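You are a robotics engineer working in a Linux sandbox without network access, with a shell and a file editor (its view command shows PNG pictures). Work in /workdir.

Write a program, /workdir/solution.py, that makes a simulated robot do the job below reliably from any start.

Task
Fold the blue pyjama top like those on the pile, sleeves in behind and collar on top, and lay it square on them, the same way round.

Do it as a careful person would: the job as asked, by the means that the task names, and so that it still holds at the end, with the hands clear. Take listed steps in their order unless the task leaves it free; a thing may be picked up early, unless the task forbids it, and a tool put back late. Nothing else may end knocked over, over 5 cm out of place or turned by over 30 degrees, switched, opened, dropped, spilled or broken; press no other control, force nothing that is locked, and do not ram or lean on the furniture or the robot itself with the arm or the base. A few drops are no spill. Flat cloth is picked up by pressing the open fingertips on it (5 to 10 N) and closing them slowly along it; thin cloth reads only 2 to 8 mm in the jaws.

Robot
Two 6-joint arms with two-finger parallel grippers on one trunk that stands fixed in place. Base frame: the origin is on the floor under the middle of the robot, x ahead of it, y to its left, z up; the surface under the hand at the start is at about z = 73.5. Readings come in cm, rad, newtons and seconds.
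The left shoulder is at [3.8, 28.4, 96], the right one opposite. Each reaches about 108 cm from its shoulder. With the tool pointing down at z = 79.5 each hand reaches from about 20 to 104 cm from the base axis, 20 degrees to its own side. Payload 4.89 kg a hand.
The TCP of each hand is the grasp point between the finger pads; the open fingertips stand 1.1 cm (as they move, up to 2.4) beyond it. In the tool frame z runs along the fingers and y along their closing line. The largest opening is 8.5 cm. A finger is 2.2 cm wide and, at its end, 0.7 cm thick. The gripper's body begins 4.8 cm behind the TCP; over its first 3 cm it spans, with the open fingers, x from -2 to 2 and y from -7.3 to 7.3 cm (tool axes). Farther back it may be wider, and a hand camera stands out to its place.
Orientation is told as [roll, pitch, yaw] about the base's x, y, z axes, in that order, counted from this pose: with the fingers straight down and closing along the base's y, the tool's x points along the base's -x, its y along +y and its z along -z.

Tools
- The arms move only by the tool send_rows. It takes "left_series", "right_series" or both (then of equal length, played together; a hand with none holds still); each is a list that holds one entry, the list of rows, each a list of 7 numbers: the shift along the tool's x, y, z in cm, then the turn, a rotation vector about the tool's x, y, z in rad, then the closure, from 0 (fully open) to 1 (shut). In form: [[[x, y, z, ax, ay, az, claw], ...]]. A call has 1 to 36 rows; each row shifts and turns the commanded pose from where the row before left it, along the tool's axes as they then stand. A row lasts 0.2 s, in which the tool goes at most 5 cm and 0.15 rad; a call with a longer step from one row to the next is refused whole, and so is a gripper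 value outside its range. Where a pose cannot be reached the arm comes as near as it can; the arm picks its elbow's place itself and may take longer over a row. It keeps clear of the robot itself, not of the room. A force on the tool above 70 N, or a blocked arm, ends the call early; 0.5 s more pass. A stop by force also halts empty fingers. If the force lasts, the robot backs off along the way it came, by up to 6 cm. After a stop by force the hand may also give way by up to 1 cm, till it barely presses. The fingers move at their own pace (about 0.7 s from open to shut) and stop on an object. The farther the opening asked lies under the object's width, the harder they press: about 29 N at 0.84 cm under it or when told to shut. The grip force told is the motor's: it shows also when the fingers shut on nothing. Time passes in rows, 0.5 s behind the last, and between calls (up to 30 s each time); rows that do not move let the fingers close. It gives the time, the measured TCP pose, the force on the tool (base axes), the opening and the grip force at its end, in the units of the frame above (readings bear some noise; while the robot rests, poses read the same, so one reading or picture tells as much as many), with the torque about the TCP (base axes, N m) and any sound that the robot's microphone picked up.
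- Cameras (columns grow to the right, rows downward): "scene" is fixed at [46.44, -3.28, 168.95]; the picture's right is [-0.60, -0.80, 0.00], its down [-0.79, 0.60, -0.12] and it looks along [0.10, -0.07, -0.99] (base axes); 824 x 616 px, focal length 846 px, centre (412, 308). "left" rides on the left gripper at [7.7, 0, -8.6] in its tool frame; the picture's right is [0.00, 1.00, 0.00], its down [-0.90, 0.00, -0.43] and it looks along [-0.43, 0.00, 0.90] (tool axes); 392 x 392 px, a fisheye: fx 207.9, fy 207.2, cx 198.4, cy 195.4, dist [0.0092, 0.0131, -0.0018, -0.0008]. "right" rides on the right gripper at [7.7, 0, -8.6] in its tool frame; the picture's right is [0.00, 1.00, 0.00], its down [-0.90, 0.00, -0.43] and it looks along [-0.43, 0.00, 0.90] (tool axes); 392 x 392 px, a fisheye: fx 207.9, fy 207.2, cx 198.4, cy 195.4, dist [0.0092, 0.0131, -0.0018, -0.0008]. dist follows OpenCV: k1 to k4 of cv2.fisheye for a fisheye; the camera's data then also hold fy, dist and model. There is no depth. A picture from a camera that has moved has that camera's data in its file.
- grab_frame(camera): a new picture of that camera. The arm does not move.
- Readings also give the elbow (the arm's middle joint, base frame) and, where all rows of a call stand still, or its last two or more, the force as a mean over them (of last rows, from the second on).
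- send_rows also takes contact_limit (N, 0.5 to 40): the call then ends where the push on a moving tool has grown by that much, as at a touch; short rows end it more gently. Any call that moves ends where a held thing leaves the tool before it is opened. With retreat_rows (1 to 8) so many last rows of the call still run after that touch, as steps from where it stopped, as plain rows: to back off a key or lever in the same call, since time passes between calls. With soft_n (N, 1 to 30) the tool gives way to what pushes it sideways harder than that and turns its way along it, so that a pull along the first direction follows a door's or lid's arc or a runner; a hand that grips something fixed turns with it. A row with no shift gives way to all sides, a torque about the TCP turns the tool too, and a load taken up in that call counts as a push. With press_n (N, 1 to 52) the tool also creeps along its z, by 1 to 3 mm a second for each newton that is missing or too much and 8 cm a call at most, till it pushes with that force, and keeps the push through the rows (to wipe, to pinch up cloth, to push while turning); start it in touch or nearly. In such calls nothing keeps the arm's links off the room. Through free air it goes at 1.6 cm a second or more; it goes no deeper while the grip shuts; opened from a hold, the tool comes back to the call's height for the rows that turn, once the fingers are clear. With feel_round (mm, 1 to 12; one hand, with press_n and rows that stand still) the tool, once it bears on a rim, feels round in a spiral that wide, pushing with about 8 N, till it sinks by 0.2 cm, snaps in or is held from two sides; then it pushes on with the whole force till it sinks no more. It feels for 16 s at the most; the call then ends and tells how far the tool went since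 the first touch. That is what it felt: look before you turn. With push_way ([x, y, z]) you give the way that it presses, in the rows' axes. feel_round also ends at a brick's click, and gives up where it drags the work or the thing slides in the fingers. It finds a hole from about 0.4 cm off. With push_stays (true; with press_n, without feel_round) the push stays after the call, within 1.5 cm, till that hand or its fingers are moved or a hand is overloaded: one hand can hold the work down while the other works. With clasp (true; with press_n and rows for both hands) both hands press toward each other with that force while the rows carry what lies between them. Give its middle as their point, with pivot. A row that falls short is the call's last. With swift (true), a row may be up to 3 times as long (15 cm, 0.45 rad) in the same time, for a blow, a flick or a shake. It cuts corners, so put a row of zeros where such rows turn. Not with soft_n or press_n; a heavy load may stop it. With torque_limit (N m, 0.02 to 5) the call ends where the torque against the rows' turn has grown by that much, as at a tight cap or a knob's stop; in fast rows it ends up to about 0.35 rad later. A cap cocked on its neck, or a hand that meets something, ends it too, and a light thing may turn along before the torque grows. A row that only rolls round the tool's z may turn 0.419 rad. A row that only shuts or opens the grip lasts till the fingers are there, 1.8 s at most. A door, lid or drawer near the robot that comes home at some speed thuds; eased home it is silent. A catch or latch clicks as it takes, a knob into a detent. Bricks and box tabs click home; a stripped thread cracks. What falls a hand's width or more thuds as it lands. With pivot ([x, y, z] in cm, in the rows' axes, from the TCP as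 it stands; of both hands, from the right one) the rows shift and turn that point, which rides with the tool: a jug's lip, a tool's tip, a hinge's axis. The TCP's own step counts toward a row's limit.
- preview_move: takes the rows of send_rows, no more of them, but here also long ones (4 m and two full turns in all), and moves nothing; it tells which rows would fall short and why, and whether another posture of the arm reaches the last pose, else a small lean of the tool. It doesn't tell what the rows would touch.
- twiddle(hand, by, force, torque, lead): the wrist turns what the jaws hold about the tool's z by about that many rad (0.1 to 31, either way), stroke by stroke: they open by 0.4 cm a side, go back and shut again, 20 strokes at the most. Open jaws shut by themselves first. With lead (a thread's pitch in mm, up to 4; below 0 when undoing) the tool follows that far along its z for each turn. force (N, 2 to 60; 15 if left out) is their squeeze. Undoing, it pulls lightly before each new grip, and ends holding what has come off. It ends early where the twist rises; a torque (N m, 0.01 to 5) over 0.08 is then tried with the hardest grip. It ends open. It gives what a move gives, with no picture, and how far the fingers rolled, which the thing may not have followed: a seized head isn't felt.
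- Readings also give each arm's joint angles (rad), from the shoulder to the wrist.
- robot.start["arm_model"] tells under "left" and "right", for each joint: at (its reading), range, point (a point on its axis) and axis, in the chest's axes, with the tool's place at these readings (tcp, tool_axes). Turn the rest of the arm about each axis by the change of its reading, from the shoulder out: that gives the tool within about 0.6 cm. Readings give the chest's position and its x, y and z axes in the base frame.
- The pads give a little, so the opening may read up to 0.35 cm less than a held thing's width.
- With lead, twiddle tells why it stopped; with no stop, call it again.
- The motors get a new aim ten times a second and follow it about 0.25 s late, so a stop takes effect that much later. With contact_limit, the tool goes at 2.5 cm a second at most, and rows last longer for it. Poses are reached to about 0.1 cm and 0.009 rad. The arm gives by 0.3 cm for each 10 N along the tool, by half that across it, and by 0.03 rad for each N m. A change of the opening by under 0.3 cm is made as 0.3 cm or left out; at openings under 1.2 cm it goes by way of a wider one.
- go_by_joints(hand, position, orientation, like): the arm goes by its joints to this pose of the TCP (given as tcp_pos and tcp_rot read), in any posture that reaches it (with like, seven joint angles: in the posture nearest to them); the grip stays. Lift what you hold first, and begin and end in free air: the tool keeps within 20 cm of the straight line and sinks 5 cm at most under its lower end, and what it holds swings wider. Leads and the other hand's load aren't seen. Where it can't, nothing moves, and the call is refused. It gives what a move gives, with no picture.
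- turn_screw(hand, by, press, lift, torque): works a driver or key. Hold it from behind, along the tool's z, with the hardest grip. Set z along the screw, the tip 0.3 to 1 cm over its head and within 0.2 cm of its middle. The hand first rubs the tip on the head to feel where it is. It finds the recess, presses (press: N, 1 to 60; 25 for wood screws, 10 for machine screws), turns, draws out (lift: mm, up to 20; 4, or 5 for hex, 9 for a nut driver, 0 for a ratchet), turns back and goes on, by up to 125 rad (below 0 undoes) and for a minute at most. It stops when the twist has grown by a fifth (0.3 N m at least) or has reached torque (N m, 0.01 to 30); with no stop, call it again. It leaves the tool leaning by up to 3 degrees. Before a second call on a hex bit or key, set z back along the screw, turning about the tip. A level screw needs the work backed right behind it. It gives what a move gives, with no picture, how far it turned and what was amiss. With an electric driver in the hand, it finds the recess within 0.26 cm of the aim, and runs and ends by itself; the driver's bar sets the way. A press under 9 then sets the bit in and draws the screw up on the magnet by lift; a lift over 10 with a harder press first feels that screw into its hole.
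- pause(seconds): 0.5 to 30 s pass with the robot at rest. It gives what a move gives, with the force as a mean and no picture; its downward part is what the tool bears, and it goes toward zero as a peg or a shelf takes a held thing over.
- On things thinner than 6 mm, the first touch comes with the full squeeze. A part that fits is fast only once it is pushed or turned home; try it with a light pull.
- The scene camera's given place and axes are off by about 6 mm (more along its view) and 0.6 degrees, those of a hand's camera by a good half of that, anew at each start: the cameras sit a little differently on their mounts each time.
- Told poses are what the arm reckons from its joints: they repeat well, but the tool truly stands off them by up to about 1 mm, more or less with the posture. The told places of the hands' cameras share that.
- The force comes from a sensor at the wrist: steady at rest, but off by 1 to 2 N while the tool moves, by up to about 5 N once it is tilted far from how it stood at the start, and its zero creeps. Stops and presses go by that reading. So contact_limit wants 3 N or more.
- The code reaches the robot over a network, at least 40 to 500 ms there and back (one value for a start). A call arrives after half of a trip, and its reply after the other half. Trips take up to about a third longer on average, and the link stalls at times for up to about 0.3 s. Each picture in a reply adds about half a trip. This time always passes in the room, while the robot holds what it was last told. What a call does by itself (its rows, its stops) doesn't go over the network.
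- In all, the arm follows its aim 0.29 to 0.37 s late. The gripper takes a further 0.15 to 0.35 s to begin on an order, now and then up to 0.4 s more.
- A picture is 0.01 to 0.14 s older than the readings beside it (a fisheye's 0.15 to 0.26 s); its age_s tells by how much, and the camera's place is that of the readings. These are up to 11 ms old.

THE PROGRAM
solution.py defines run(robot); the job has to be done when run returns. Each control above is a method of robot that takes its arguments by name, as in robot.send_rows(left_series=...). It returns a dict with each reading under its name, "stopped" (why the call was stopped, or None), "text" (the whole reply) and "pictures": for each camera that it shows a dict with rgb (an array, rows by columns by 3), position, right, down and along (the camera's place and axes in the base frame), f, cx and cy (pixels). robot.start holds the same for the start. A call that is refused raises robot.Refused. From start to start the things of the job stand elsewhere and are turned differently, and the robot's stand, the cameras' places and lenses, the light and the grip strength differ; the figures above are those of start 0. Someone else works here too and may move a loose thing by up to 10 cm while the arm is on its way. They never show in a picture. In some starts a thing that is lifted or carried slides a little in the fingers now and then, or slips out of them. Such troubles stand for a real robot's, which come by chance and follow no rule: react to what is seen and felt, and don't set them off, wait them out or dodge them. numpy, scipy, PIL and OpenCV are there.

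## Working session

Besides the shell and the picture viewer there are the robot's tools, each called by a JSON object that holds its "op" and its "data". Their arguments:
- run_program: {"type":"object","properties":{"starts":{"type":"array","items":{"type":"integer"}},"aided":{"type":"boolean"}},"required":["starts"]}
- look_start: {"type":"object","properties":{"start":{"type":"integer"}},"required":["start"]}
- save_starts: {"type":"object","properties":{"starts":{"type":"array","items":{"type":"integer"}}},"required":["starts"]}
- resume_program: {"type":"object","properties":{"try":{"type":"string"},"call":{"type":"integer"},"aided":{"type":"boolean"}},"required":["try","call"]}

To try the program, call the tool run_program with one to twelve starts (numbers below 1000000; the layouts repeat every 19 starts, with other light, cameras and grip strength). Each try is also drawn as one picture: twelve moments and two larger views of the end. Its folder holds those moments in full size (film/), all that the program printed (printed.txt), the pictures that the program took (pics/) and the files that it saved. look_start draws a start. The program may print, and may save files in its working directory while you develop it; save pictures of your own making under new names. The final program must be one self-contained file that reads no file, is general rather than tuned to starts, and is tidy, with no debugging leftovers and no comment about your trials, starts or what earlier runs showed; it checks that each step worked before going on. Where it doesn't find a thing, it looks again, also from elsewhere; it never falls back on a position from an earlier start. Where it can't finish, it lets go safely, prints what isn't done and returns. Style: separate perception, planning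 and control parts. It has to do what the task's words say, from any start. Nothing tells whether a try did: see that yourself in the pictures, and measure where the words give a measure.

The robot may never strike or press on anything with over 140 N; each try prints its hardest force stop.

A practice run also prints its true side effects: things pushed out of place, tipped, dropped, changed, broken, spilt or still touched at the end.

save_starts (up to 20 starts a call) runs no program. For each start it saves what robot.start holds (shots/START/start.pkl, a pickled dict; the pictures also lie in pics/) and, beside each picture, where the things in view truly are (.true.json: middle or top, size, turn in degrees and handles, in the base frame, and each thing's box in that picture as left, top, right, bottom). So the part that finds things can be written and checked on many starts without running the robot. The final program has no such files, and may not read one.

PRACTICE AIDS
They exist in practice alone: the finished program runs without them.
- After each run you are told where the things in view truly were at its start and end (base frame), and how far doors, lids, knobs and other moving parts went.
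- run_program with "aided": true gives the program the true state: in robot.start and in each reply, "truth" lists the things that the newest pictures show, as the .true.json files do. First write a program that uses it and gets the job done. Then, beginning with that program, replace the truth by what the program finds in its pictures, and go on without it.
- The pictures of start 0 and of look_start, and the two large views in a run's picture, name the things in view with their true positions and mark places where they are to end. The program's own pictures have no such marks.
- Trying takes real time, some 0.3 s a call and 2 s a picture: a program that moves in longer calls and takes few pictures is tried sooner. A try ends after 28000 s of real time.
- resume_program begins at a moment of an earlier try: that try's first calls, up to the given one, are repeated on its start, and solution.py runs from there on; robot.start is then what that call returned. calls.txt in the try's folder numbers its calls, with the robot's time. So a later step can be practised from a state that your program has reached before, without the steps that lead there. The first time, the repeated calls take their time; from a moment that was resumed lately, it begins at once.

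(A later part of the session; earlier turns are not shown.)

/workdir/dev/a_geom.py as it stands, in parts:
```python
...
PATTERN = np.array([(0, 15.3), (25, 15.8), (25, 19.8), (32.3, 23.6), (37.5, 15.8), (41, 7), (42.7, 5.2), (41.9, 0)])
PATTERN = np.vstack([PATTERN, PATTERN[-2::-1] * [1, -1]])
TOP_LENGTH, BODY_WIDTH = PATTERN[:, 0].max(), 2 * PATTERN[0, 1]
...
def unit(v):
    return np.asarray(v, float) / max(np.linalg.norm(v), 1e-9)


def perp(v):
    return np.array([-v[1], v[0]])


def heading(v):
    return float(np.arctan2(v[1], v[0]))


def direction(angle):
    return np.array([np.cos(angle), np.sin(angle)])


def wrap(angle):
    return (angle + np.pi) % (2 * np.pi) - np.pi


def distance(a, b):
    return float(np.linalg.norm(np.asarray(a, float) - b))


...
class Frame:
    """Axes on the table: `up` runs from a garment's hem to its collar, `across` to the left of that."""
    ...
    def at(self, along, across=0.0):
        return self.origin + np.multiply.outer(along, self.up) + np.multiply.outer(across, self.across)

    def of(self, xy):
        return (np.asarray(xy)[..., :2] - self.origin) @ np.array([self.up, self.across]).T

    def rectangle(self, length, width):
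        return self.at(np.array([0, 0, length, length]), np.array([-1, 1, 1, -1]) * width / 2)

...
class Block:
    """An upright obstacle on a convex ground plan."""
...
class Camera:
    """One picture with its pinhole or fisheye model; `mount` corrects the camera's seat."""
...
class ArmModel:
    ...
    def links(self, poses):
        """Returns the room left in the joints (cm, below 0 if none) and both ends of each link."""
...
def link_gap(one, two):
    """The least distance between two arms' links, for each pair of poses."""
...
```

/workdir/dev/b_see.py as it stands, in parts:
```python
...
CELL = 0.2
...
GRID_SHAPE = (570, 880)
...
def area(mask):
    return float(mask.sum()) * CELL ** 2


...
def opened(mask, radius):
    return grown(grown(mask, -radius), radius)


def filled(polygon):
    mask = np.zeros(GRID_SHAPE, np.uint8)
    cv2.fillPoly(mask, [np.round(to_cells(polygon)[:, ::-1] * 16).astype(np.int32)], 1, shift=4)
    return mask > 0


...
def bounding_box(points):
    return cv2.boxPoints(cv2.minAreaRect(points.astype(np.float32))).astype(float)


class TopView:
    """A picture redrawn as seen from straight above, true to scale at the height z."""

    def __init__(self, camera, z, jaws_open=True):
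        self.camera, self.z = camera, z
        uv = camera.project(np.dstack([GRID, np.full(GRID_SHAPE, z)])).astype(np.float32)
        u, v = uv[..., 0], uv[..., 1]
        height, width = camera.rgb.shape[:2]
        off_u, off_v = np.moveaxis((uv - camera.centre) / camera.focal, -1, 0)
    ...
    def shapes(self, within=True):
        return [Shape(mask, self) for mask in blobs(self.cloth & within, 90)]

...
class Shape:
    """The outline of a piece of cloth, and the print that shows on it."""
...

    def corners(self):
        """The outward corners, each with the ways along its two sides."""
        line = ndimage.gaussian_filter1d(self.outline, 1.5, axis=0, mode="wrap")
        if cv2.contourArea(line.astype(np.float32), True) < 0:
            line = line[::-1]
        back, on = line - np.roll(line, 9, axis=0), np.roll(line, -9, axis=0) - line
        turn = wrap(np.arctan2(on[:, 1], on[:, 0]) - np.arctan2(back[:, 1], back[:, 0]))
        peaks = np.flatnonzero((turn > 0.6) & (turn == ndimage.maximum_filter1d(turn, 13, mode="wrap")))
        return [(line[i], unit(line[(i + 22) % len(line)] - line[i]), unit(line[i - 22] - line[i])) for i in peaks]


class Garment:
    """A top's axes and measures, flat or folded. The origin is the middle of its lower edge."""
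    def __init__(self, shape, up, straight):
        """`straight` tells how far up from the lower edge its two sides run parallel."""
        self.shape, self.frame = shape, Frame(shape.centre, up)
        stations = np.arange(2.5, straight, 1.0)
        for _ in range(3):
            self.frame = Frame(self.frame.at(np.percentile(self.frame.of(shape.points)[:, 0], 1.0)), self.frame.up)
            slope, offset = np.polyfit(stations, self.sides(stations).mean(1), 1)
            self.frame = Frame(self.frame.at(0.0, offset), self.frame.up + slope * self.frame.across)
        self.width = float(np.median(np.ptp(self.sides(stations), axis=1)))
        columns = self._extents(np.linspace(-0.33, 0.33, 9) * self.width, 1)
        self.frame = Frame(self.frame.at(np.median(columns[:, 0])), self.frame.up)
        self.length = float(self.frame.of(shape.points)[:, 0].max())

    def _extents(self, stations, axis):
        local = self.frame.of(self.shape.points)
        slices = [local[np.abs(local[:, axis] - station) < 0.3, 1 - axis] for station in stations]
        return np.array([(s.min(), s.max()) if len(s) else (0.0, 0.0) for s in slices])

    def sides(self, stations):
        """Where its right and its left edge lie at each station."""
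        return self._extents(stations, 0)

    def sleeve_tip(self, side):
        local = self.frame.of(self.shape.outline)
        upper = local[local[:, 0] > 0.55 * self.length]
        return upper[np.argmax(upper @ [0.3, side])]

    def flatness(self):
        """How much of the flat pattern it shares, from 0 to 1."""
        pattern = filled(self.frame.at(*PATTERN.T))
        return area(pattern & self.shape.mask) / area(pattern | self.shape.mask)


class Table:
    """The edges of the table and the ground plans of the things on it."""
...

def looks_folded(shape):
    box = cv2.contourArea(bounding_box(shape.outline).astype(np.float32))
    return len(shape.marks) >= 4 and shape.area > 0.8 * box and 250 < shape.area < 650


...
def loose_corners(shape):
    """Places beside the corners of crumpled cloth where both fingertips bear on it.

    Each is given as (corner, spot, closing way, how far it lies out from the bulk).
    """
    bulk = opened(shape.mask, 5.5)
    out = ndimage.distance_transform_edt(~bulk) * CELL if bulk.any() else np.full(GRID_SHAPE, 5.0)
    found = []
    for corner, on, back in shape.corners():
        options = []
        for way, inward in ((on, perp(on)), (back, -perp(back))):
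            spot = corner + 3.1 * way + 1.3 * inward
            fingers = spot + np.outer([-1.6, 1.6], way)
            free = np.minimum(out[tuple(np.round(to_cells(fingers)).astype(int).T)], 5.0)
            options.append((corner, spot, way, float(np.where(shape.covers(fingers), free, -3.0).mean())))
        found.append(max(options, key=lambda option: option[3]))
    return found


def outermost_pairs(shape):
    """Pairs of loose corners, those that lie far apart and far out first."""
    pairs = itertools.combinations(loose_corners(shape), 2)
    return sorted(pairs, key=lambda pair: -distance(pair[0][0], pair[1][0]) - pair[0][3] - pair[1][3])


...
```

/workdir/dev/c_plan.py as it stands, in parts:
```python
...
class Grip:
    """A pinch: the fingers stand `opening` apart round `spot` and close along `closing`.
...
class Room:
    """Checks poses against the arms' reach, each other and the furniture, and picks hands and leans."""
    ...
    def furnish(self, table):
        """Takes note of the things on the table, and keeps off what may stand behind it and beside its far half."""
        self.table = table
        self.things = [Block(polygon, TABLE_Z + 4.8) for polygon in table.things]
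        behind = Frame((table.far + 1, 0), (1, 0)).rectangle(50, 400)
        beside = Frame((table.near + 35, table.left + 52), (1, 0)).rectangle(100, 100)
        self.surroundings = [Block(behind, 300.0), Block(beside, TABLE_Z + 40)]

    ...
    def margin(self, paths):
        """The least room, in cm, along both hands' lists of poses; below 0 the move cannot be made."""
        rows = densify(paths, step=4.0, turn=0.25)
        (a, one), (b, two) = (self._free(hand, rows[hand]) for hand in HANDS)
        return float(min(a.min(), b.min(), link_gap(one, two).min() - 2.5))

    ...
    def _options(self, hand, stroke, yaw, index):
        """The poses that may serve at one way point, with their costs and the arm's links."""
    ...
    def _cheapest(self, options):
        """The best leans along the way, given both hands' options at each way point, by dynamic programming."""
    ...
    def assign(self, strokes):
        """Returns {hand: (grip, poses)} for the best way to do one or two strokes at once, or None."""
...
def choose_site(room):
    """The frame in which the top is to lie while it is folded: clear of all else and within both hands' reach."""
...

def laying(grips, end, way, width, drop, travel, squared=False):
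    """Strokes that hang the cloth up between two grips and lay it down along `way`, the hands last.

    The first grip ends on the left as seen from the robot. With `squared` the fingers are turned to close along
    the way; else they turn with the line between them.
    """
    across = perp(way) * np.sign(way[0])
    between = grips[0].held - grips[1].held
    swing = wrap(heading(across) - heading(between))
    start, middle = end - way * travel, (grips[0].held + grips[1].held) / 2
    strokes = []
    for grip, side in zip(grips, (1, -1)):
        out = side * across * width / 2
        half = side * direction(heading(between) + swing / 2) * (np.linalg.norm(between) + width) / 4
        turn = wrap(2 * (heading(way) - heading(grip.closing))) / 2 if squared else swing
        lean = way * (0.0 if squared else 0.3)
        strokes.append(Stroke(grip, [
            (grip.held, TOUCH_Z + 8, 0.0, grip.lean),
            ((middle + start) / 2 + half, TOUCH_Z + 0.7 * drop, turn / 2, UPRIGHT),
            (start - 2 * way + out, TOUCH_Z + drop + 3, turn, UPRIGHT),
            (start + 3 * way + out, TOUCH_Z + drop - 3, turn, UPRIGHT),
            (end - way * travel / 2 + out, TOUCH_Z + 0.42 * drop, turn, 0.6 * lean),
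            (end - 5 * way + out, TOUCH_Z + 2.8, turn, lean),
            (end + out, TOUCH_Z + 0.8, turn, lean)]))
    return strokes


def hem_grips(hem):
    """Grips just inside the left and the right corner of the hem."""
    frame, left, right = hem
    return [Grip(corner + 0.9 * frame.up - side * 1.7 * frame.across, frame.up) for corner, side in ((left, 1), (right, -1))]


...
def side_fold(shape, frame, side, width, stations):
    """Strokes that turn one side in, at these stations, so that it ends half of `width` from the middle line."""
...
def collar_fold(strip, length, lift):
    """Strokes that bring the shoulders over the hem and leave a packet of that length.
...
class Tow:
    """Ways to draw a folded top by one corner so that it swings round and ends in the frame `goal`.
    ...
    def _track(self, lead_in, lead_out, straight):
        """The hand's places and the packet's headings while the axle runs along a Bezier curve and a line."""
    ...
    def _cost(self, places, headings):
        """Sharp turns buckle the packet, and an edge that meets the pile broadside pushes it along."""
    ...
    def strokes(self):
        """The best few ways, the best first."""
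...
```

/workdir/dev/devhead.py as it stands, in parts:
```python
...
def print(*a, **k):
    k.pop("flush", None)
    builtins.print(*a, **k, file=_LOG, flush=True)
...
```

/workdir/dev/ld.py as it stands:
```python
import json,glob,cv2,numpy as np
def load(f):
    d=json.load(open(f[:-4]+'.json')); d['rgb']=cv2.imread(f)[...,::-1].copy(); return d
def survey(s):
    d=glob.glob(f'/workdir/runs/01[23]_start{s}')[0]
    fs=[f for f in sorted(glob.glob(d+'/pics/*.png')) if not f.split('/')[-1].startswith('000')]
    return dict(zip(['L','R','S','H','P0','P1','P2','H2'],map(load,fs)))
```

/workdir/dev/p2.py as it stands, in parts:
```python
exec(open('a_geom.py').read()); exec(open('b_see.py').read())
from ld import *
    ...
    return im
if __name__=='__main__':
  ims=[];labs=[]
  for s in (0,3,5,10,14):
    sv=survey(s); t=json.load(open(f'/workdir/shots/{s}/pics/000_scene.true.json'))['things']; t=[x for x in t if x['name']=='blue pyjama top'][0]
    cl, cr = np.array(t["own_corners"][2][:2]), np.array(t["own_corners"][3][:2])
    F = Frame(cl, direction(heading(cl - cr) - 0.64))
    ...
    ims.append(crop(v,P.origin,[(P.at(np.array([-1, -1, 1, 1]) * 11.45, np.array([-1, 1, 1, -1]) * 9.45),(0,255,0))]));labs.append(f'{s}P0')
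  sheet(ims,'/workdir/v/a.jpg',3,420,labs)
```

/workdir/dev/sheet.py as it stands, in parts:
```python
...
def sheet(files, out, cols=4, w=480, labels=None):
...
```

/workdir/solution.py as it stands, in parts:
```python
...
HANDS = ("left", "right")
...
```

```bash
cd /workdir/dev; cat > p7.py <<'EOF'
exec(open('a_geom.py').read()); src=open('b_see.py').read(); exec(src)
from ld import *
np.set_printoptions(precision=1,suppress=True,linewidth=200)
shs=[]
for s in (0,1,2,3,4,5,6,8,9,10,11,12,13,14,16):
    sv=survey(s)
    t=json.load(open(f'/workdir/shots/{s}/pics/000_scene.true.json'))['things']; t=[x for x in t if x['name']=='blue pyjama top'][0]
    cl, cr = np.array(t["own_corners"][2][:2]), np.array(t["own_corners"][3][:2])
    G = Frame(cl, direction(heading(cl - cr) - 0.64))
    for k in ('H','H2'):
        sh=min(TopView(Camera(sv[k]),73.8).shapes(),key=lambda b:distance(b.centre,t['centre'][:2]))
        shs.append((s,k,sh,G))
print('inscribed',np.array([ndimage.distance_transform_edt(sh.mask).max()*CELL for _,_,sh,_ in shs]))
for rad in ('5.5','4.5','0.8*ndimage.distance_transform_edt(shape.mask).max()*CELL'):
    exec(src.replace('opened(shape.mask, 5.5)',f'opened(shape.mask, {rad})'))
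    print(rad)
    for s,k,sh,G in shs:
        if k=='H': continue
        ps=outermost_pairs(sh)[:3]
        print(s,k,*[f"{distance(p[0][0],p[1][0])+p[0][3]+p[1][3]:.1f} "+' '.join(f"{G.of(g[1])}{np.degrees(wrap(2*(heading(g[2])-heading(G.up)))/2):.0f}" for g in sorted(p,key=lambda g:-G.of(g[1])[0]))+' |' for p in ps])
EOF
python3 p7.py
```

```text
inscribed [6.4 6.4 5.3 6.1 5.4 5.6 6.4 6.2 5.6 5.3 5.8 5.5 5.5 5.5 6.4 6.4 5.2 6.1 6.4 5.6 6.4 6.3 6.3 6.3 6.4 5.7 6.2 6.2 5.6 6.2]
5.5
0 H2 24.8 [-1.7  0.9]-15 [-13.3 -13.7]-49 | 24.2 [-0.2  0.3]-60 [-13.3 -13.7]-49 | 24.2 [-1.7  0.9]-15 [-11.3 -15.4]-32 |
1 H2 26.3 [-1.1  1.5]-15 [-12.2 -12.8]-48 | 25.7 [0.2 1. ]-56 [-12.2 -12.8]-48 | 25.7 [-1.1  1.5]-15 [-10.6 -14.1]-33 |
2 H2 32.1 [-1.5  0.8]-15 [-12.7 -13.5]-48 | 32.0 [-1.5  0.8]-15 [ -7.1 -15.1]30 | 31.1 [0.  0.2]-60 [-12.7 -13.5]-48 |
3 H2 26.5 [-1.2  1. ]-16 [-12.3 -13.3]-48 | 25.9 [-1.2  1. ]-16 [-10.6 -14.8]-31 | 25.8 [0.2 0.4]-59 [-12.3 -13.3]-48 |
4 H2 32.4 [-1.   0.9]-16 [-12.3 -13.6]-46 | 32.0 [-1.   0.9]-16 [ -6.5 -15.2]30 | 31.4 [0.4 0.3]-58 [-12.3 -13.6]-46 |
5 H2 31.9 [-1.5  0.8]-15 [-12.5 -13.6]-50 | 31.8 [-1.5  0.8]-15 [ -7.  -14.9]34 | 30.9 [-0.3  0.1]-55 [-12.5 -13.6]-50 |
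6 H2 31.9 [-1.4  1.2]-16 [-12.6 -13.2]-50 | 31.7 [-1.4  1.2]-16 [ -6.5 -14.7]27 | 31.1 [0.  0.6]-56 [-12.6 -13.2]-50 |
8 H2 25.3 [-1.   1.3]-15 [-12.3 -13.2]-48 | 24.7 [0.4 0.7]-56 [-12.3 -13.2]-48 | 24.4 [-1.   1.3]-15 [-10.4 -14.8]-31 |
9 H2 26.3 [-1.3  0.9]-15 [-12.4 -13.3]-49 | 26.0 [-1.3  0.9]-15 [-10.7 -14.9]-33 | 25.9 [0.1 0.4]-56 [-12.4 -13.3]-49 |
10 H2 31.6 [-1.3  0.8]-15 [-12.2 -13.4]-50 | 31.5 [-1.3  0.8]-15 [ -6.6 -14.7]29 | 30.8 [-0.   0.1]-53 [-12.2 -13.4]-50 |
11 H2 24.3 [-1.5  1.7]-16 [-12.8 -12.6]-48 | 23.7 [0.  1.1]-60 [-12.8 -12.6]-48 | 23.7 [-10.9 -14.2]-30 [-13.1  -0.9]65 |
12 H2 25.2 [-1.5  1.4]-16 [-12.7 -13. ]-49 | 24.7 [-1.5  1.4]-16 [-11.  -14.6]-32 | 24.7 [-0.1  0.7]-57 [-12.7 -13. ]-49 |
13 H2 27.6 [-1.4  1.6]-16 [-12.9 -12.9]-48 | 27.4 [-1.4  1.6]-16 [-11.  -14.6]-30 | 27.3 [-11.  -14.6]-30 [-11.6  -0.6]-40 |
14 H2 26.2 [-1.1  1.4]-15 [-12.4 -12.8]-50 | 25.7 [-1.1  1.4]-15 [-10.7 -14.5]-31 | 25.5 [0.3 0.9]-59 [-12.4 -12.8]-50 |
16 H2 26.1 [-1.1  1.2]-15 [-12.2 -13. ]-51 | 25.4 [-1.1  1.2]-15 [-10.5 -14.4]-30 | 25.3 [0.1 0.6]-54 [-12.2 -13. ]-51 |
4.5
0 H2 23.8 [-1.7  0.9]-15 [-13.3 -13.7]-49 | 23.2 [-1.7  0.9]-15 [-11.3 -15.4]-32 | 22.9 [ 1.2 -4.8]90 [-13.3 -13.7]-49 |
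1 H2 23.6 [-1.1  1.5]-15 [-12.2 -12.8]-48 | 23.0 [-1.1  1.5]-15 [-10.6 -14.1]-33 | 22.7 [ 1.6 -4. ]88 [-12.2 -12.8]-48 |
2 H2 25.3 [-1.5  0.8]-15 [-12.7 -13.5]-48 | 25.0 [-11. -15.]-34 [-12.7  -1.9]73 | 24.5 [-1.5  0.8]-15 [-11. -15.]-34 |
3 H2 23.6 [-1.2  1. ]-16 [-12.3 -13.3]-48 | 23.1 [-1.2  1. ]-16 [-10.6 -14.8]-31 | 22.9 [0.2 0.4]-59 [-12.3 -13.3]-48 |
4 H2 25.9 [-1.   0.9]-16 [-12.3 -13.6]-46 | 25.2 [0.4 0.3]-58 [-12.3 -13.6]-46 | 24.7 [-10.5 -15.1]-32 [-11.   -1.4]-37 |
5 H2 25.1 [-1.5  0.8]-15 [-12.5 -13.6]-50 | 24.8 [-10.9 -15. ]-31 [-12.4  -2. ]79 | 24.4 [-1.5  0.8]-15 [-10.9 -15. ]-31 |
6 H2 25.2 [-1.4  1.2]-16 [-12.6 -13.2]-50 | 24.5 [ 1.4 -4.3]88 [-12.6 -13.2]-50 | 24.1 [-10.7 -14.6]-30 [-11.5  -1.2]-40 |
8 H2 23.7 [-1.   1.3]-15 [-12.3 -13.2]-48 | 23.0 [-1.   1.3]-15 [-10.4 -14.8]-31 | 23.0 [ 1.9 -4.3]90 [-12.3 -13.2]-48 |
9 H2 23.3 [-1.3  0.9]-15 [-12.4 -13.3]-49 | 23.0 [-1.3  0.9]-15 [-10.7 -14.9]-33 | 22.6 [ 1.4 -4.5]87 [-12.4 -13.3]-49 |
10 H2 24.8 [-1.3  0.8]-15 [-12.2 -13.4]-50 | 24.6 [-10.6 -14.7]-32 [-12.1  -1.9]78 | 24.1 [ 1.4 -4.6]87 [-12.2 -13.4]-50 |
11 H2 23.5 [-1.5  1.7]-16 [-12.8 -12.6]-48 | 22.7 [ 1.4 -4.1]89 [-12.8 -12.6]-48 | 22.6 [-1.5  1.7]-16 [-10.9 -14.2]-30 |
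12 H2 23.5 [-1.5  1.4]-16 [-12.7 -13. ]-49 | 23.0 [-1.5  1.4]-16 [-11.  -14.6]-32 | 22.8 [ 1.4 -4.3]-90 [-12.7 -13. ]-49 |
13 H2 25.7 [-1.4  1.6]-16 [-12.9 -12.9]-48 | 24.8 [ 1.4 -4.2]88 [-12.9 -12.9]-48 | 24.5 [-1.4  1.6]-16 [-11.  -14.6]-30 |
14 H2 23.5 [-1.1  1.4]-15 [-12.4 -12.8]-50 | 23.1 [-1.1  1.4]-15 [-10.7 -14.5]-31 | 22.6 [ 1.5 -4.1]86 [-12.4 -12.8]-50 |
16 H2 23.5 [-1.1  1.2]-15 [-12.2 -13. ]-51 | 22.9 [-1.1  1.2]-15 [-10.5 -14.4]-30 | 22.7 [ 1.5 -4.2]87 [-12.2 -13. ]-51 |
0.8*ndimage.distance_transform_edt(shape.mask).max()*CELL
0 H2 24.6 [-1.7  0.9]-15 [-13.3 -13.7]-49 | 23.9 [-1.7  0.9]-15 [-11.3 -15.4]-32 | 23.8 [ 1.2 -4.8]90 [-13.3 -13.7]-49 |
1 H2 23.9 [-1.1  1.5]-15 [-12.2 -12.8]-48 | 23.3 [-1.1  1.5]-15 [-10.6 -14.1]-33 | 23.1 [ 1.6 -4. ]88 [-12.2 -12.8]-48 |
2 H2 25.3 [-1.5  0.8]-15 [-12.7 -13.5]-48 | 25.0 [-11. -15.]-34 [-12.7  -1.9]73 | 24.5 [-1.5  0.8]-15 [-11. -15.]-34 |
3 H2 25.3 [-1.2  1. ]-16 [-12.3 -13.3]-48 | 24.8 [-1.2  1. ]-16 [-10.6 -14.8]-31 | 24.6 [0.2 0.4]-59 [-12.3 -13.3]-48 |
4 H2 25.7 [-1.   0.9]-16 [-12.3 -13.6]-46 | 24.9 [ 1.7 -4.7]88 [-12.3 -13.6]-46 | 24.7 [-10.5 -15.1]-32 [-11.   -1.4]-37 |
5 H2 25.1 [-1.5  0.8]-15 [-12.5 -13.6]-50 | 24.8 [-10.9 -15. ]-31 [-12.4  -2. ]79 | 24.4 [-1.5  0.8]-15 [-10.9 -15. ]-31 |
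6 H2 25.2 [-1.4  1.2]-16 [-12.6 -13.2]-50 | 24.5 [ 1.4 -4.3]88 [-12.6 -13.2]-50 | 24.1 [-10.7 -14.6]-30 [-11.5  -1.2]-40 |
8 H2 24.2 [-1.   1.3]-15 [-12.3 -13.2]-48 | 23.6 [ 1.9 -4.3]90 [-12.3 -13.2]-48 | 23.5 [-1.   1.3]-15 [-10.4 -14.8]-31 |
9 H2 24.3 [-1.3  0.9]-15 [-12.4 -13.3]-49 | 23.9 [-1.3  0.9]-15 [-10.7 -14.9]-33 | 23.7 [0.1 0.4]-56 [-12.4 -13.3]-49 |
10 H2 24.8 [-1.3  0.8]-15 [-12.2 -13.4]-50 | 24.6 [-10.6 -14.7]-32 [-12.1  -1.9]78 | 24.1 [ 1.4 -4.6]87 [-12.2 -13.4]-50 |
11 H2 23.8 [-1.5  1.7]-16 [-12.8 -12.6]-48 | 23.2 [-10.9 -14.2]-30 [-13.1  -0.9]65 | 23.0 [ 1.4 -4.1]89 [-12.8 -12.6]-48 |
12 H2 23.9 [-1.5  1.4]-16 [-12.7 -13. ]-49 | 23.3 [-1.5  1.4]-16 [-11.  -14.6]-32 | 23.2 [ 1.4 -4.3]-90 [-12.7 -13. ]-49 |
13 H2 25.8 [-1.4  1.6]-16 [-12.9 -12.9]-48 | 24.9 [ 1.4 -4.2]88 [-12.9 -12.9]-48 | 24.6 [-11.  -14.6]-30 [-11.6  -0.6]-40 |
14 H2 23.9 [-1.1  1.4]-15 [-12.4 -12.8]-50 | 23.5 [-1.1  1.4]-15 [-10.7 -14.5]-31 | 23.0 [ 1.5 -4.1]86 [-12.4 -12.8]-50 |
16 H2 23.9 [-1.1  1.2]-15 [-12.2 -13. ]-51 | 23.2 [-1.1  1.2]-15 [-10.5 -14.4]-30 | 23.1 [ 1.5 -4.2]87 [-12.2 -13. ]-51 |
```

```bash
cd /workdir/dev; python3 - <<'EOF'
p='b_see.py'; s=open(p).read()
s=s.replace("bulk = opened(shape.mask, 5.5)","bulk = opened(shape.mask, 4.5)")
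s=s.replace('''        pattern = filled(self.frame.at(*PATTERN.T))
        return area(pattern & self.shape.mask) / area(pattern | self.shape.mask)
''','''        pattern = filled(self.frame.at(PATTERN[:, 0] + self.length - TOP_LENGTH, PATTERN[:, 1]))
        return area(pattern & self.shape.mask) / area(pattern | self.shape.mask)

    def followed(self, shape, side):
        """Its frame, moved along with the edge on that side as it lies in a newer shape."""
        stations, local = np.arange(6.0, 22.0), self.frame.of(shape.points)
        before, now = (extents(points, stations, 0)[:, (side + 1) // 2]
                       for points in (self.frame.of(self.shape.points), local))
        slope, offset = np.polyfit(stations, now - before, 1)
        return Frame(self.frame.at(local[:, 0].max() - self.length, offset), self.frame.up + slope * self.frame.across)
''')
s=s.replace('''        columns = self._extents(np.linspace(-0.33, 0.33, 9) * self.width, 1)
''','''        columns = extents(self.frame.of(shape.points), np.linspace(-0.33, 0.33, 9) * self.width, 1)
''')
s=s.replace('''    def _extents(self, stations, axis):
        local = self.frame.of(self.shape.points)
        slices = [local[np.abs(local[:, axis] - station) < 0.3, 1 - axis] for station in stations]
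        return np.array([(s.min(), s.max()) if len(s) else (0.0, 0.0) for s in slices])

''','')
s=s.replace("return self._extents(stations, 0)","return extents(self.frame.of(self.shape.points), stations, 0)")
s=s.replace('''class TopView:''','''def extents(points, stations, axis):
    """How far the points reach on the other axis, at each station along this one."""
    slices = [points[np.abs(points[:, axis] - station) < 0.3, 1 - axis] for station in stations]
    return np.array([(s.min(), s.max()) if len(s) else (0.0, 0.0) for s in slices])


class TopView:''')
s=s.replace('''    def sleeve_tip(self, side):
        local = self.frame.of(self.shape.outline)
        upper = local[local[:, 0] > 0.55 * self.length]
        return upper[np.argmax(upper @ [0.3, side])]

''','')
s=s.replace('''    def corners(self):''','''    def sleeve_tip(self, frame, side):
        """The outermost point on that side of the upper half, in the frame's own measures."""
        local = frame.of(self.outline)
        upper = local[local[:, 0] > 0.55 * local[:, 0].max()]
        return upper[np.argmax(upper @ [0.3, side])]

    def corners(self):''')
s=s.replace('''def looks_folded(shape):
    box = cv2.contourArea(bounding_box(shape.outline).astype(np.float32))
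    return len(shape.marks) >= 4 and shape.area > 0.8 * box and 250 < shape.area < 650
''','''def squareness(shape):
    return shape.area / cv2.contourArea(bounding_box(shape.outline).astype(np.float32))


def looks_folded(shape):
    return shape.whole and len(shape.marks) >= 4 and squareness(shape) > 0.8 and 250 < shape.area < 650
''')
open(p,'w').write(s)
p='c_plan.py'; s=open(p).read()
s=s.replace('''def laying(grips, end, way, width, drop, travel, squared=False):
    """Strokes that hang the cloth up between two grips and lay it down along `way`, the hands last.

    The first grip ends on the left as seen from the robot. With `squared` the fingers are turned to close along
    the way; else they turn with the line between them.
    """
    across = perp(way) * np.sign(way[0])
    between = grips[0].held - grips[1].held
    swing = wrap(heading(across) - heading(between))
    start, middle = end - way * travel, (grips[0].held + grips[1].held) / 2
''','''def laying(grips, frame, first, last, width, drop, squared=False):
    """Strokes that hang the cloth up between two grips at one station and lay it down toward another.

    The first grip ends on the frame's left. With `squared` the fingers are turned to close along the way; else
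    they turn with the line between them.
    """
    start, end, across = frame.at(first), frame.at(last), frame.across
    way, middle, between = unit(end - start), (grips[0].held + grips[1].held) / 2, grips[0].held - grips[1].held
    swing = wrap(heading(across) - heading(between))
''')
s=s.replace("(end - way * travel / 2 + out,","((start + end) / 2 + out,")
s=s.replace('''def hem_grips(hem):''','''def loose_grips(shape, pair, frame):
    """Grips at a pair of loose corners, the one farther left first, with the wrists leaning off the heap."""
    grips = [Grip(spot, closing, opening=3.6, lean=0.25 * perp(closing) * np.sign(perp(closing) @ (spot - shape.centre)))
             for _, spot, closing, _ in pair]
    return sorted(grips, key=lambda grip: -grip.spot @ frame.across)


def hem_grips(hem):''')
open(p,'w').write(s)
EOF
cat > t5.py <<'EOF'
exec(open('a_geom.py').read()); exec(open('b_see.py').read()); exec(open('c_plan.py').read().replace('print(','LASTP('))
from ld import *
import pickle,time,sys,types
from multiprocessing import Pool
np.set_printoptions(precision=1,suppress=True,linewidth=200)
last=[None]
def LASTP(x):
    if x.startswith('PLAN'): last[0]=x.split()[-1]
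class V: seen=np.ones(GRID_SHAPE,bool); blue=seen; light=np.ones(GRID_SHAPE)
def mk(poly): return Shape(filled(poly),V)
def setup(s):
    st=pickle.load(open(f'/workdir/shots/{s}/start.pkl','rb')); room=Room(st); sv=survey(s)
    room.furnish(Table([Camera(sv[k]) for k in 'LR']))
    th=sv_truth(s)
    c,a=th
    F=Frame(c,direction(a)); pl=types.SimpleNamespace(top=77.7,centre=np.array(c),frame=F,length=21.8,width=18,plan=Frame(F.at(-10.9),F.up).rectangle(21.8,18)); pl.block=Block(pl.plan,76.2); room.pile=pl
    return room
P={0:(72,-54,10),1:(46,-69,-9),2:(49,-60,23),3:(51,-61,2),4:(47,-80,30),5:(53,-62,3),6:(40,-67,2),7:(54,-79,6),8:(58,-72,-30),9:(56,-63,-18),10:(41,-54,-27),11:(63,-69,1),12:(57,-54,16),13:(50,-65,-4),14:(42,-55,21),15:(65,-72,-15),16:(53,-64,-14),17:(55,-51,-2),18:(70,-94,8)}
def sv_truth(s): return P[s][:2],np.radians(P[s][2])
def go(s):
    room=setup(s); t0=time.time(); site=choose_site(room); T=room.table
    out=f'{s:2d} n{T.near:.0f} l{T.left:.0f} site back {site.origin[0]-T.near:.0f} y {site.origin[1]:.0f} a {heading(site.up):.1f} {time.time()-t0:.1f}s'
    def tr(name,strokes):
        p=room.assign(strokes); return f' {name}:{last[0]}'
    t=json.load(open(f'/workdir/shots/{s}/pics/000_scene.true.json'))['things']; t=[x for x in t if x['name']=='blue pyjama top']
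    if t:
        t=t[0]; cl, cr = np.array(t["own_corners"][2][:2]), np.array(t["own_corners"][3][:2]); G = Frame(cl, direction(heading(cl - cr) - 0.64))
        sh=types.SimpleNamespace(centre=np.array(t['centre'][:2]))
        g=loose_grips(sh,[(0,G.at(-1.3,1.1),direction(heading(G.up)-0.26),0),(0,G.at(-12.4,-13.3),direction(heading(G.up)-0.85),0)],site)
        out+=tr('cuffA',laying(g,site,2,35,40,33,True))+tr('cuffT',laying(g,site,40,7,40,33,True))
    hem=(site,site.at(4,15.3),site.at(4,-15.3))
    out+=tr('hem40',laying(hem_grips(hem),site,42,1.9,26.5,40))+tr('hem33',laying(hem_grips(hem),site,35,1.9,26.5,33))
    flat=mk(site.at(*PATTERN.T))
    for sd in(-1,1): out+=tr('side',side_fold(flat,site,sd,18.4,(4,32.5)))
    strip=Garment(mk(site.at(*np.clip(PATTERN,(-99,-9.2),(99,9.2)).T)),site.up,34)
    lift=9 if site.origin[0]-T.near<3 else 0
    out+=tr('collar',collar_fold(strip,22.3,lift))
    pk=Garment(mk(Frame(site.at(17+lift/3),-site.up).rectangle(22.3,18.4)),-site.up,16)
    tow=Tow(pk,Frame(room.pile.frame.at(-11.15),room.pile.frame.up),room); t0=time.time()
    stroke=next(tow.strokes()); out+=tr('tow',[stroke])+f' {time.time()-t0:.1f}s'
    leads=(6,11,17,24,32,42); sh=min(itertools.product(leads,leads,(3,8,14,21)),key=lambda k:tow._cost(*tow._track(*k))); pl,hd=tow._track(*sh)
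    out+=f' {sh} c{tow._cost(pl,hd):.1f} skew {np.arcsin(np.clip(np.abs(np.diff(hd))*tow.bar,0,1)).max():.2f}'
    im=np.full((500,700,3),255,np.uint8); px=lambda q:np.round(np.stack([(45-np.atleast_2d(q)[:,1])*4.4,(120-np.atleast_2d(q)[:,0])*4.4],1)).astype(np.int32)
    for poly,c in [(np.array([(T.near,T.left),(T.far,T.left),(T.far,-120),(T.near,-120)]),(0,0,0))]+[(b,(0,0,255)) for b in T.things]+[(room.pile.plan,(0,0,255)),(site.at(*PATTERN.T),(255,100,0))]:
        cv2.polylines(im,[px(poly)],True,c,2)
    cv2.polylines(im,[px(pl)],False,(0,150,0),2)
    for i in list(range(0,len(pl),12))+[-1]:
        up=direction(hd[i]-heading(tow.lever)); F=Frame(pl[i],up); F=Frame(F.at(*-tow.corner),up); cv2.polylines(im,[px(F.rectangle(22.3,18.4))],True,(200,0,200),1)
    return out,im
if __name__=='__main__':
    from sheet import sheet
    r=Pool(8).map(go,range(19))
    for o,_ in r: print(o)
    sheet([i for _,i in r],'/workdir/v/a.jpg',4,450,[str(i) for i in range(19)])
EOF
nproc; time python3 t5.py
```

```text
2
 0 n38 l33 site back 2 y -14 a 0.0 0.6s cuffA:0.09 cuffT:0.21 hem40:0.70 hem33:0.20 side:0.13 side:0.13 collar:0.23 tow:0.63 0.9s (32, 17, 3) c3.6 skew 0.98
 1 n29 l22 site back 1 y -26 a 0.0 1.1s cuffA:0.35 cuffT:0.21 hem40:1.17 hem33:0.82 side:0.24 side:0.26 collar:1.69 tow:0.35 1.0s (32, 32, 3) c3.4 skew 0.82
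 2 n29 l32 site back 4 y -22 a 0.1 1.3s cuffA:0.22 cuffT:0.09 hem40:0.65 hem33:0.30 side:0.13 side:0.13 collar:1.22 tow:0.33 0.9s (17, 32, 3) c5.1 skew 0.96
 3 n29 l22 site back 1 y -24 a 0.0 1.2s cuffA:0.39 cuffT:0.23 hem40:1.14 hem33:0.81 side:0.20 side:0.26 collar:1.66 tow:0.43 1.1s (32, 17, 3) c5.2 skew 0.96
 4 n24 l18 site back 1 y -30 a 0.0 1.3s cuffA:0.69 cuffT:0.36 hem40:inf hem33:inf side:57.08 side:0.46 collar:2.88 tow:0.31 1.1s (17, 24, 14) c3.3 skew 0.88
 5 n34 l28 site back 1 y -20 a 0.0 1.0s cuffA:0.20 cuffT:0.20 hem40:0.73 hem33:0.38 side:0.13 side:0.13 collar:0.75 tow:0.35 1.0s (24, 32, 3) c3.5 skew 0.78
 6 n19 l32 site back 4 y -22 a 0.0 0.6s cuffA:1.53 cuffT:0.28 hem40:1.91 hem33:1.78 side:0.44 side:0.37 collar:2.45 tow:0.33 1.3s (32, 32, 8) c3.0 skew 0.74
 7 n29 l13 site back -1 y -22 a 0.0 0.6s cuffA:0.70 cuffT:0.18 hem40:1.17 hem33:0.82 side:0.21 side:0.26 collar:1.53 tow:0.32 1.0s (24, 24, 3) c4.5 skew 0.97
 8 n34 l18 site back 0 y -28 a 0.0 1.1s cuffA:0.21 cuffT:0.31 hem40:1.45 hem33:0.56 side:6.88 side:0.21 collar:1.51 tow:0.47 0.7s (42, 17, 3) c14.2 skew 1.22
 9 n24 l28 site back 1 y -22 a 0.0 0.7s cuffA:0.77 cuffT:0.21 hem40:1.51 hem33:1.38 side:0.36 side:0.30 collar:1.92 tow:0.42 1.6s (42, 17, 3) c12.8 skew 1.17
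10 n19 l33 site back 2 y -18 a 0.0 0.6s cuffA:1.68 cuffT:0.56 hem40:1.71 hem33:1.58 side:0.39 side:0.33 collar:1.80 tow:1.57 1.4s (32, 42, 8) c9.3 skew 1.08
11 n34 l27 site back 1 y -20 a 0.0 0.6s cuffA:0.22 cuffT:0.22 hem40:0.72 hem33:0.37 side:0.13 side:0.13 collar:0.76 tow:0.35 1.8s (32, 24, 3) c3.1 skew 0.80
12 n39 l33 site back 2 y -14 a 0.0 1.1s cuffA:0.09 cuffT:0.22 hem40:0.74 hem33:0.20 side:0.13 side:0.13 collar:0.26 tow:0.34 1.4s (17, 32, 3) c4.7 skew 0.93
13 n29 l33 site back 4 y -22 a 0.1 1.4s cuffA:0.23 cuffT:0.09 hem40:0.65 hem33:0.30 side:0.13 side:0.13 collar:1.23 tow:0.34 0.6s (32, 42, 3) c3.1 skew 0.78
14 n19 l32 site back 0 y -14 a 0.0 1.4s cuffA:1.34 cuffT:0.47 hem40:1.25 hem33:1.25 side:0.36 side:0.26 collar:1.39 tow:0.33 0.8s (17, 32, 3) c3.2 skew 0.84
15 n39 l13 site back -1 y -12 a 0.0 0.6s cuffA:0.22 cuffT:0.24 hem40:0.65 hem33:0.20 side:0.13 side:0.30 collar:inf tow:0.39 1.8s (24, 17, 3) c14.6 skew 1.21
16 n29 l22 site back 1 y -24 a 0.0 1.0s cuffA:0.38 cuffT:0.21 hem40:1.13 hem33:0.79 side:0.20 side:0.26 collar:1.58 tow:0.39 0.5s (32, 17, 3) c8.2 skew 1.11
17 n39 l32 site back 2 y -14 a 0.0 0.8s cuffA:0.09 cuffT:0.23 hem40:0.83 hem33:0.20 side:0.13 side:0.13 collar:0.26 tow:0.46 0.3s (24, 32, 3) c5.3 skew 0.90
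18 n39 l3 site back -2 y -22 a 0.0 0.5s cuffA:inf cuffT:inf hem40:1.05 hem33:0.32 side:0.13 side:0.22 collar:inf tow:1.34 0.5s (32, 24, 3) c9.7 skew 0.90
real	1m17.515s
user	2m28.208s
sys	0m2.910s
```

View /workdir/v/a.jpg

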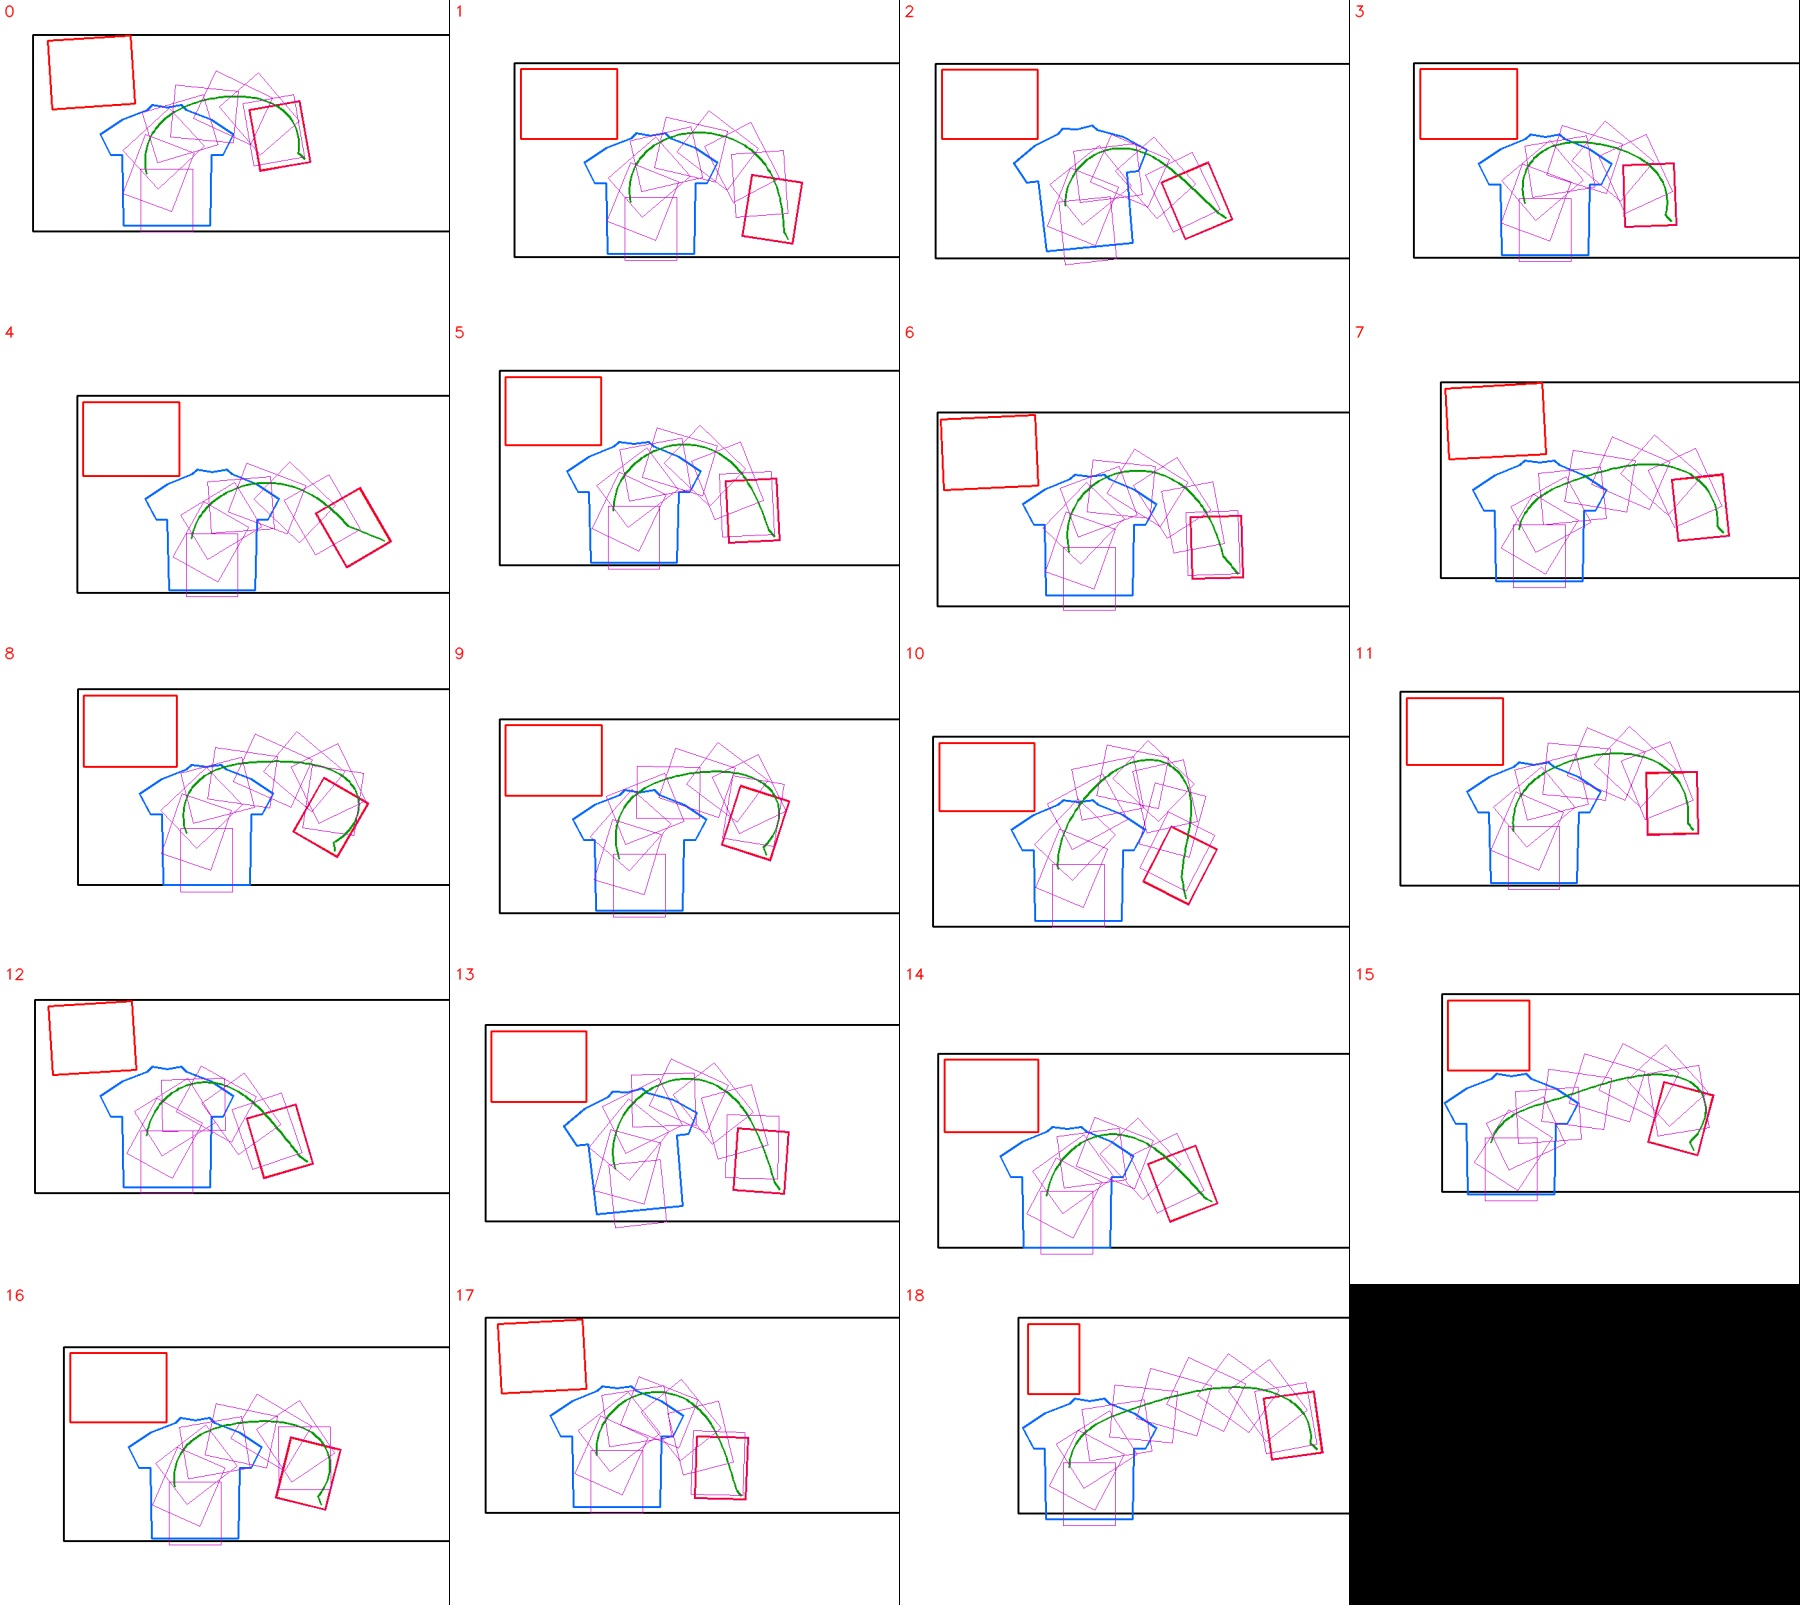

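```bash
cd /workdir/dev; cat > t6.py <<'EOF'
src=open('t5.py').read(); exec(src[:src.index('def go')])
np.set_printoptions(precision=2)
def why(room,strokes):
    for order in itertools.permutations(HANDS,2):
        best={}
        for hand,st in zip(order,strokes):
            yaws = heading(st.grip.closing) + np.pi * (np.arange(-2, 2) + 0.5)
            ways=[[room._options(hand,st,y,i) for i in range(len(st.way))] for y in yaws]
            k=np.argmin([sum(o[1][0] for o in w) for w in ways]); best[hand]=ways[k]
            print('  ',hand,st.grip.spot,'yaw %.1f'%yaws[k],np.array([o[1][0] for o in ways[k]]),'reach',np.array([room.arms[hand].links(o[0][0])[0][0] for o in ways[k]]))
        c,paths=room._cheapest(best); print('   cost %.1f margin %.1f'%(c,room.margin(paths)),'link',link_gap(*[room.arms[h].links(np.array(paths[h])) for h in HANDS]))
for s in (4,15,18,8):
    room=setup(s); site=choose_site(room); print(s,site.origin,site.up)
    hem=(site,site.at(4,15.3),site.at(4,-15.3))
    flat=mk(site.at(*PATTERN.T))
    strip=Garment(mk(site.at(*np.clip(PATTERN,(-99,-9.2),(99,9.2)).T)),site.up,34)
    if s==4: why(room,laying(hem_grips(hem),site,35,1.9,26.5,33))
    if s in(4,8): why(room,side_fold(flat,site,-1,18.4,(4,32.5)))
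    if s in (15,18): why(room,collar_fold(strip,22.3,9))
    if s==18:
        t=json.load(open(f'/workdir/shots/{s}/pics/000_scene.true.json'))['things']; t=[x for x in t if x['name']=='blue pyjama top']
        t=t[0]; cl, cr = np.array(t["own_corners"][2][:2]), np.array(t["own_corners"][3][:2]); G = Frame(cl, direction(heading(cl - cr) - 0.64))
        sh=types.SimpleNamespace(centre=np.array(t['centre'][:2]))
        g=loose_grips(sh,[(0,G.at(-1.3,1.1),direction(heading(G.up)-0.26),0),(0,G.at(-12.4,-13.3),direction(heading(G.up)-0.85),0)],site)
        why(room,laying(g,site,2,35,40,33,True))
EOF
python3 t6.py
```

```text
4 [ 24.8 -30. ] [1. 0.]
   left [ 29.7 -16.4] yaw -1.6 [0.   0.   0.   0.06 0.   0.   0.   0.  ] reach [27.   27.   15.56  6.48  5.74 22.07 19.28 18.98]
   right [ 29.7 -43.6] yaw -1.6 [1.78 0.12 0.   0.   0.   0.   0.27 0.6 ] reach [ 0.46  1.83 10.29 20.81 22.33  4.45  2.43  3.66]
   cost 3.3 margin -0.0 link [11.59 10.93 11.95 13.24 11.6  11.67  6.7   6.  ]
   right [ 29.7 -16.4] yaw -1.6 [0.   0.   0.   0.   0.   0.   0.   0.05] reach [ 6.39  6.39 17.85 16.57 23.92 12.99  3.17  5.43]
   left [ 29.7 -43.6] yaw -1.6 [ 0.01  0.06  0.25 47.41  0.56  0.05  0.    0.  ] reach [ 2.56  4.97  5.53 -1.04  3.33  2.32  4.21  5.22]
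   cost 463.4 margin -11.5 link [-3.29  4.96  3.06  0.03  1.04  2.69  5.3   5.08]
   left [ 28.8 -44.4] yaw -3.1 [0.05 0.   0.   0.   0.  ] reach [ 2.18  8.55 15.19 19.87 17.91]
   right [ 57.3 -52.7] yaw 0.0 [0. 0. 0. 0. 0.] reach [24.08 22.71 18.15 14.19 10.89]
   cost 57.1 margin 1.0 link [3.45 4.41 5.89 8.12 7.68]
   right [ 28.8 -44.4] yaw 0.0 [0.11 0.14 0.08 0.06 0.  ] reach [2.32 2.89 4.19 5.74 4.02]
   left [ 57.3 -52.7] yaw -3.1 [351.65   0.39   0.04   0.     0.  ] reach [-10.95   3.89   4.38  11.42  10.6 ]
   cost 530.2 margin -8.5 link [ 1.92  7.47  6.49  9.69 15.36]
15 [ 38.2 -12. ] [1. 0.]
   left [77.6 -4.6] yaw -1.6 [0.14 0.07 0.   0.   0.   0.   0.  ] reach [ 2.89  2.71 18.26 21.17 18.04 14.36 11.26]
   right [ 77.6 -19.4] yaw -1.6 [0.04 0.   0.   0.   0.   0.01 0.08] reach [15.58 16.8  25.91 20.35 10.31  3.69  1.97]
   cost 2.0 margin -1.4 link [3.37 4.16 4.63 5.34 5.34 4.74 4.74]
   right [77.6 -4.6] yaw -1.6 [0.04 0.   0.   0.   0.   0.   0.  ] reach [ 9.88 11.01 22.31 20.59 18.35 14.95 12.74]
   left [ 77.6 -19.4] yaw -1.6 [0.19 0.06 0.   0.   0.   0.   0.  ] reach [ 1.41  3.45  7.59 14.66 16.42 12.82  9.78]
   cost 252.3 margin -10.3 link [-4.34  2.89  3.24  3.85  3.12  3.67  2.37]
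18 [ 36.8 -22. ] [1. 0.]
   left [ 76.2 -14.6] yaw -1.6 [81.01  0.11  0.    0.    0.    0.    0.  ] reach [-2.16  2.05 12.46 20.01 16.74 13.07  9.99]
   right [ 76.2 -29.4] yaw -1.6 [0.   0.   0.   0.   0.   0.14 0.31] reach [19.36 20.59 26.81 15.34  4.28  2.11  3.81]
   cost 83.4 margin -1.6 link [3.37 5.36 4.63 5.34 5.34 5.43 3.94]
   right [ 76.2 -14.6] yaw -1.6 [0.02 0.   0.   0.   0.   0.   0.  ] reach [15.32 16.48 25.27 21.96 12.71  5.75  3.13]
   left [ 76.2 -29.4] yaw -1.6 [59.75  0.26  0.03  0.    0.    0.    0.  ] reach [-1.46  2.49  3.22  7.04 12.65 12.14  9.13]
   cost 306.1 margin -10.8 link [-4.05  2.88  4.07  3.12  5.33  3.67  2.25]
   left [ 67.73 -37.78] yaw 0.9 [223.29   0.26   0.     0.     0.     0.     0.     0.06] reach [-6.81  2.01  6.73 14.29 15.75 18.87 16.29 13.4 ]
   right [ 51.89 -46.7 ] yaw -2.8 [0.   0.   0.   0.02 0.   0.   0.   0.  ] reach [10.59 11.72  7.57  2.31  7.31 20.81 27.   25.85]
   cost 224.1 margin -1.4 link [ 8.52  6.88 10.26 18.8  18.8  18.8  18.8  17.09]
   right [ 67.73 -37.78] yaw 0.9 [0. 0. 0. 0. 0. 0. 0. 0.] reach [19.77 20.88 26.91 22.   25.2  25.42 18.56 14.47]
   left [ 51.89 -46.7 ] yaw -2.8 [236.58   0.26   0.25   0.25   0.25   0.25   0.56  21.87] reach [-7.24  3.08  5.48  5.1   5.82  3.88  3.08 -0.2 ]
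   cost 364.4 margin -2.9 link [7.52 5.43 5.23 1.42 4.53 5.5  7.6  1.89]
8 [ 34. -28.] [1. 0.]
   left [ 38.  -42.4] yaw -3.1 [0.09 0.   0.   0.   0.  ] reach [ 1.71  7.41 13.79 16.83 16.09]
   right [ 66.5 -50.6] yaw 0.0 [0. 0. 0. 0. 0.] reach [24.49 22.62 18.14 14.2  10.81]
   cost 6.9 margin 2.3 link [3.76 7.45 7.89 8.1  8.36]
   right [ 38.  -42.4] yaw 0.0 [0. 0. 0. 0. 0.] reach [ 3.53  4.16  6.26  9.47 10.98]
   left [ 66.5 -50.6] yaw -3.1 [410.72   0.61   0.1    0.     0.  ] reach [-12.84   0.68   2.3    6.77   8.26]
   cost 483.3 margin -9.9 link [ 4.52 10.21  8.7  13.61 14.19]
```

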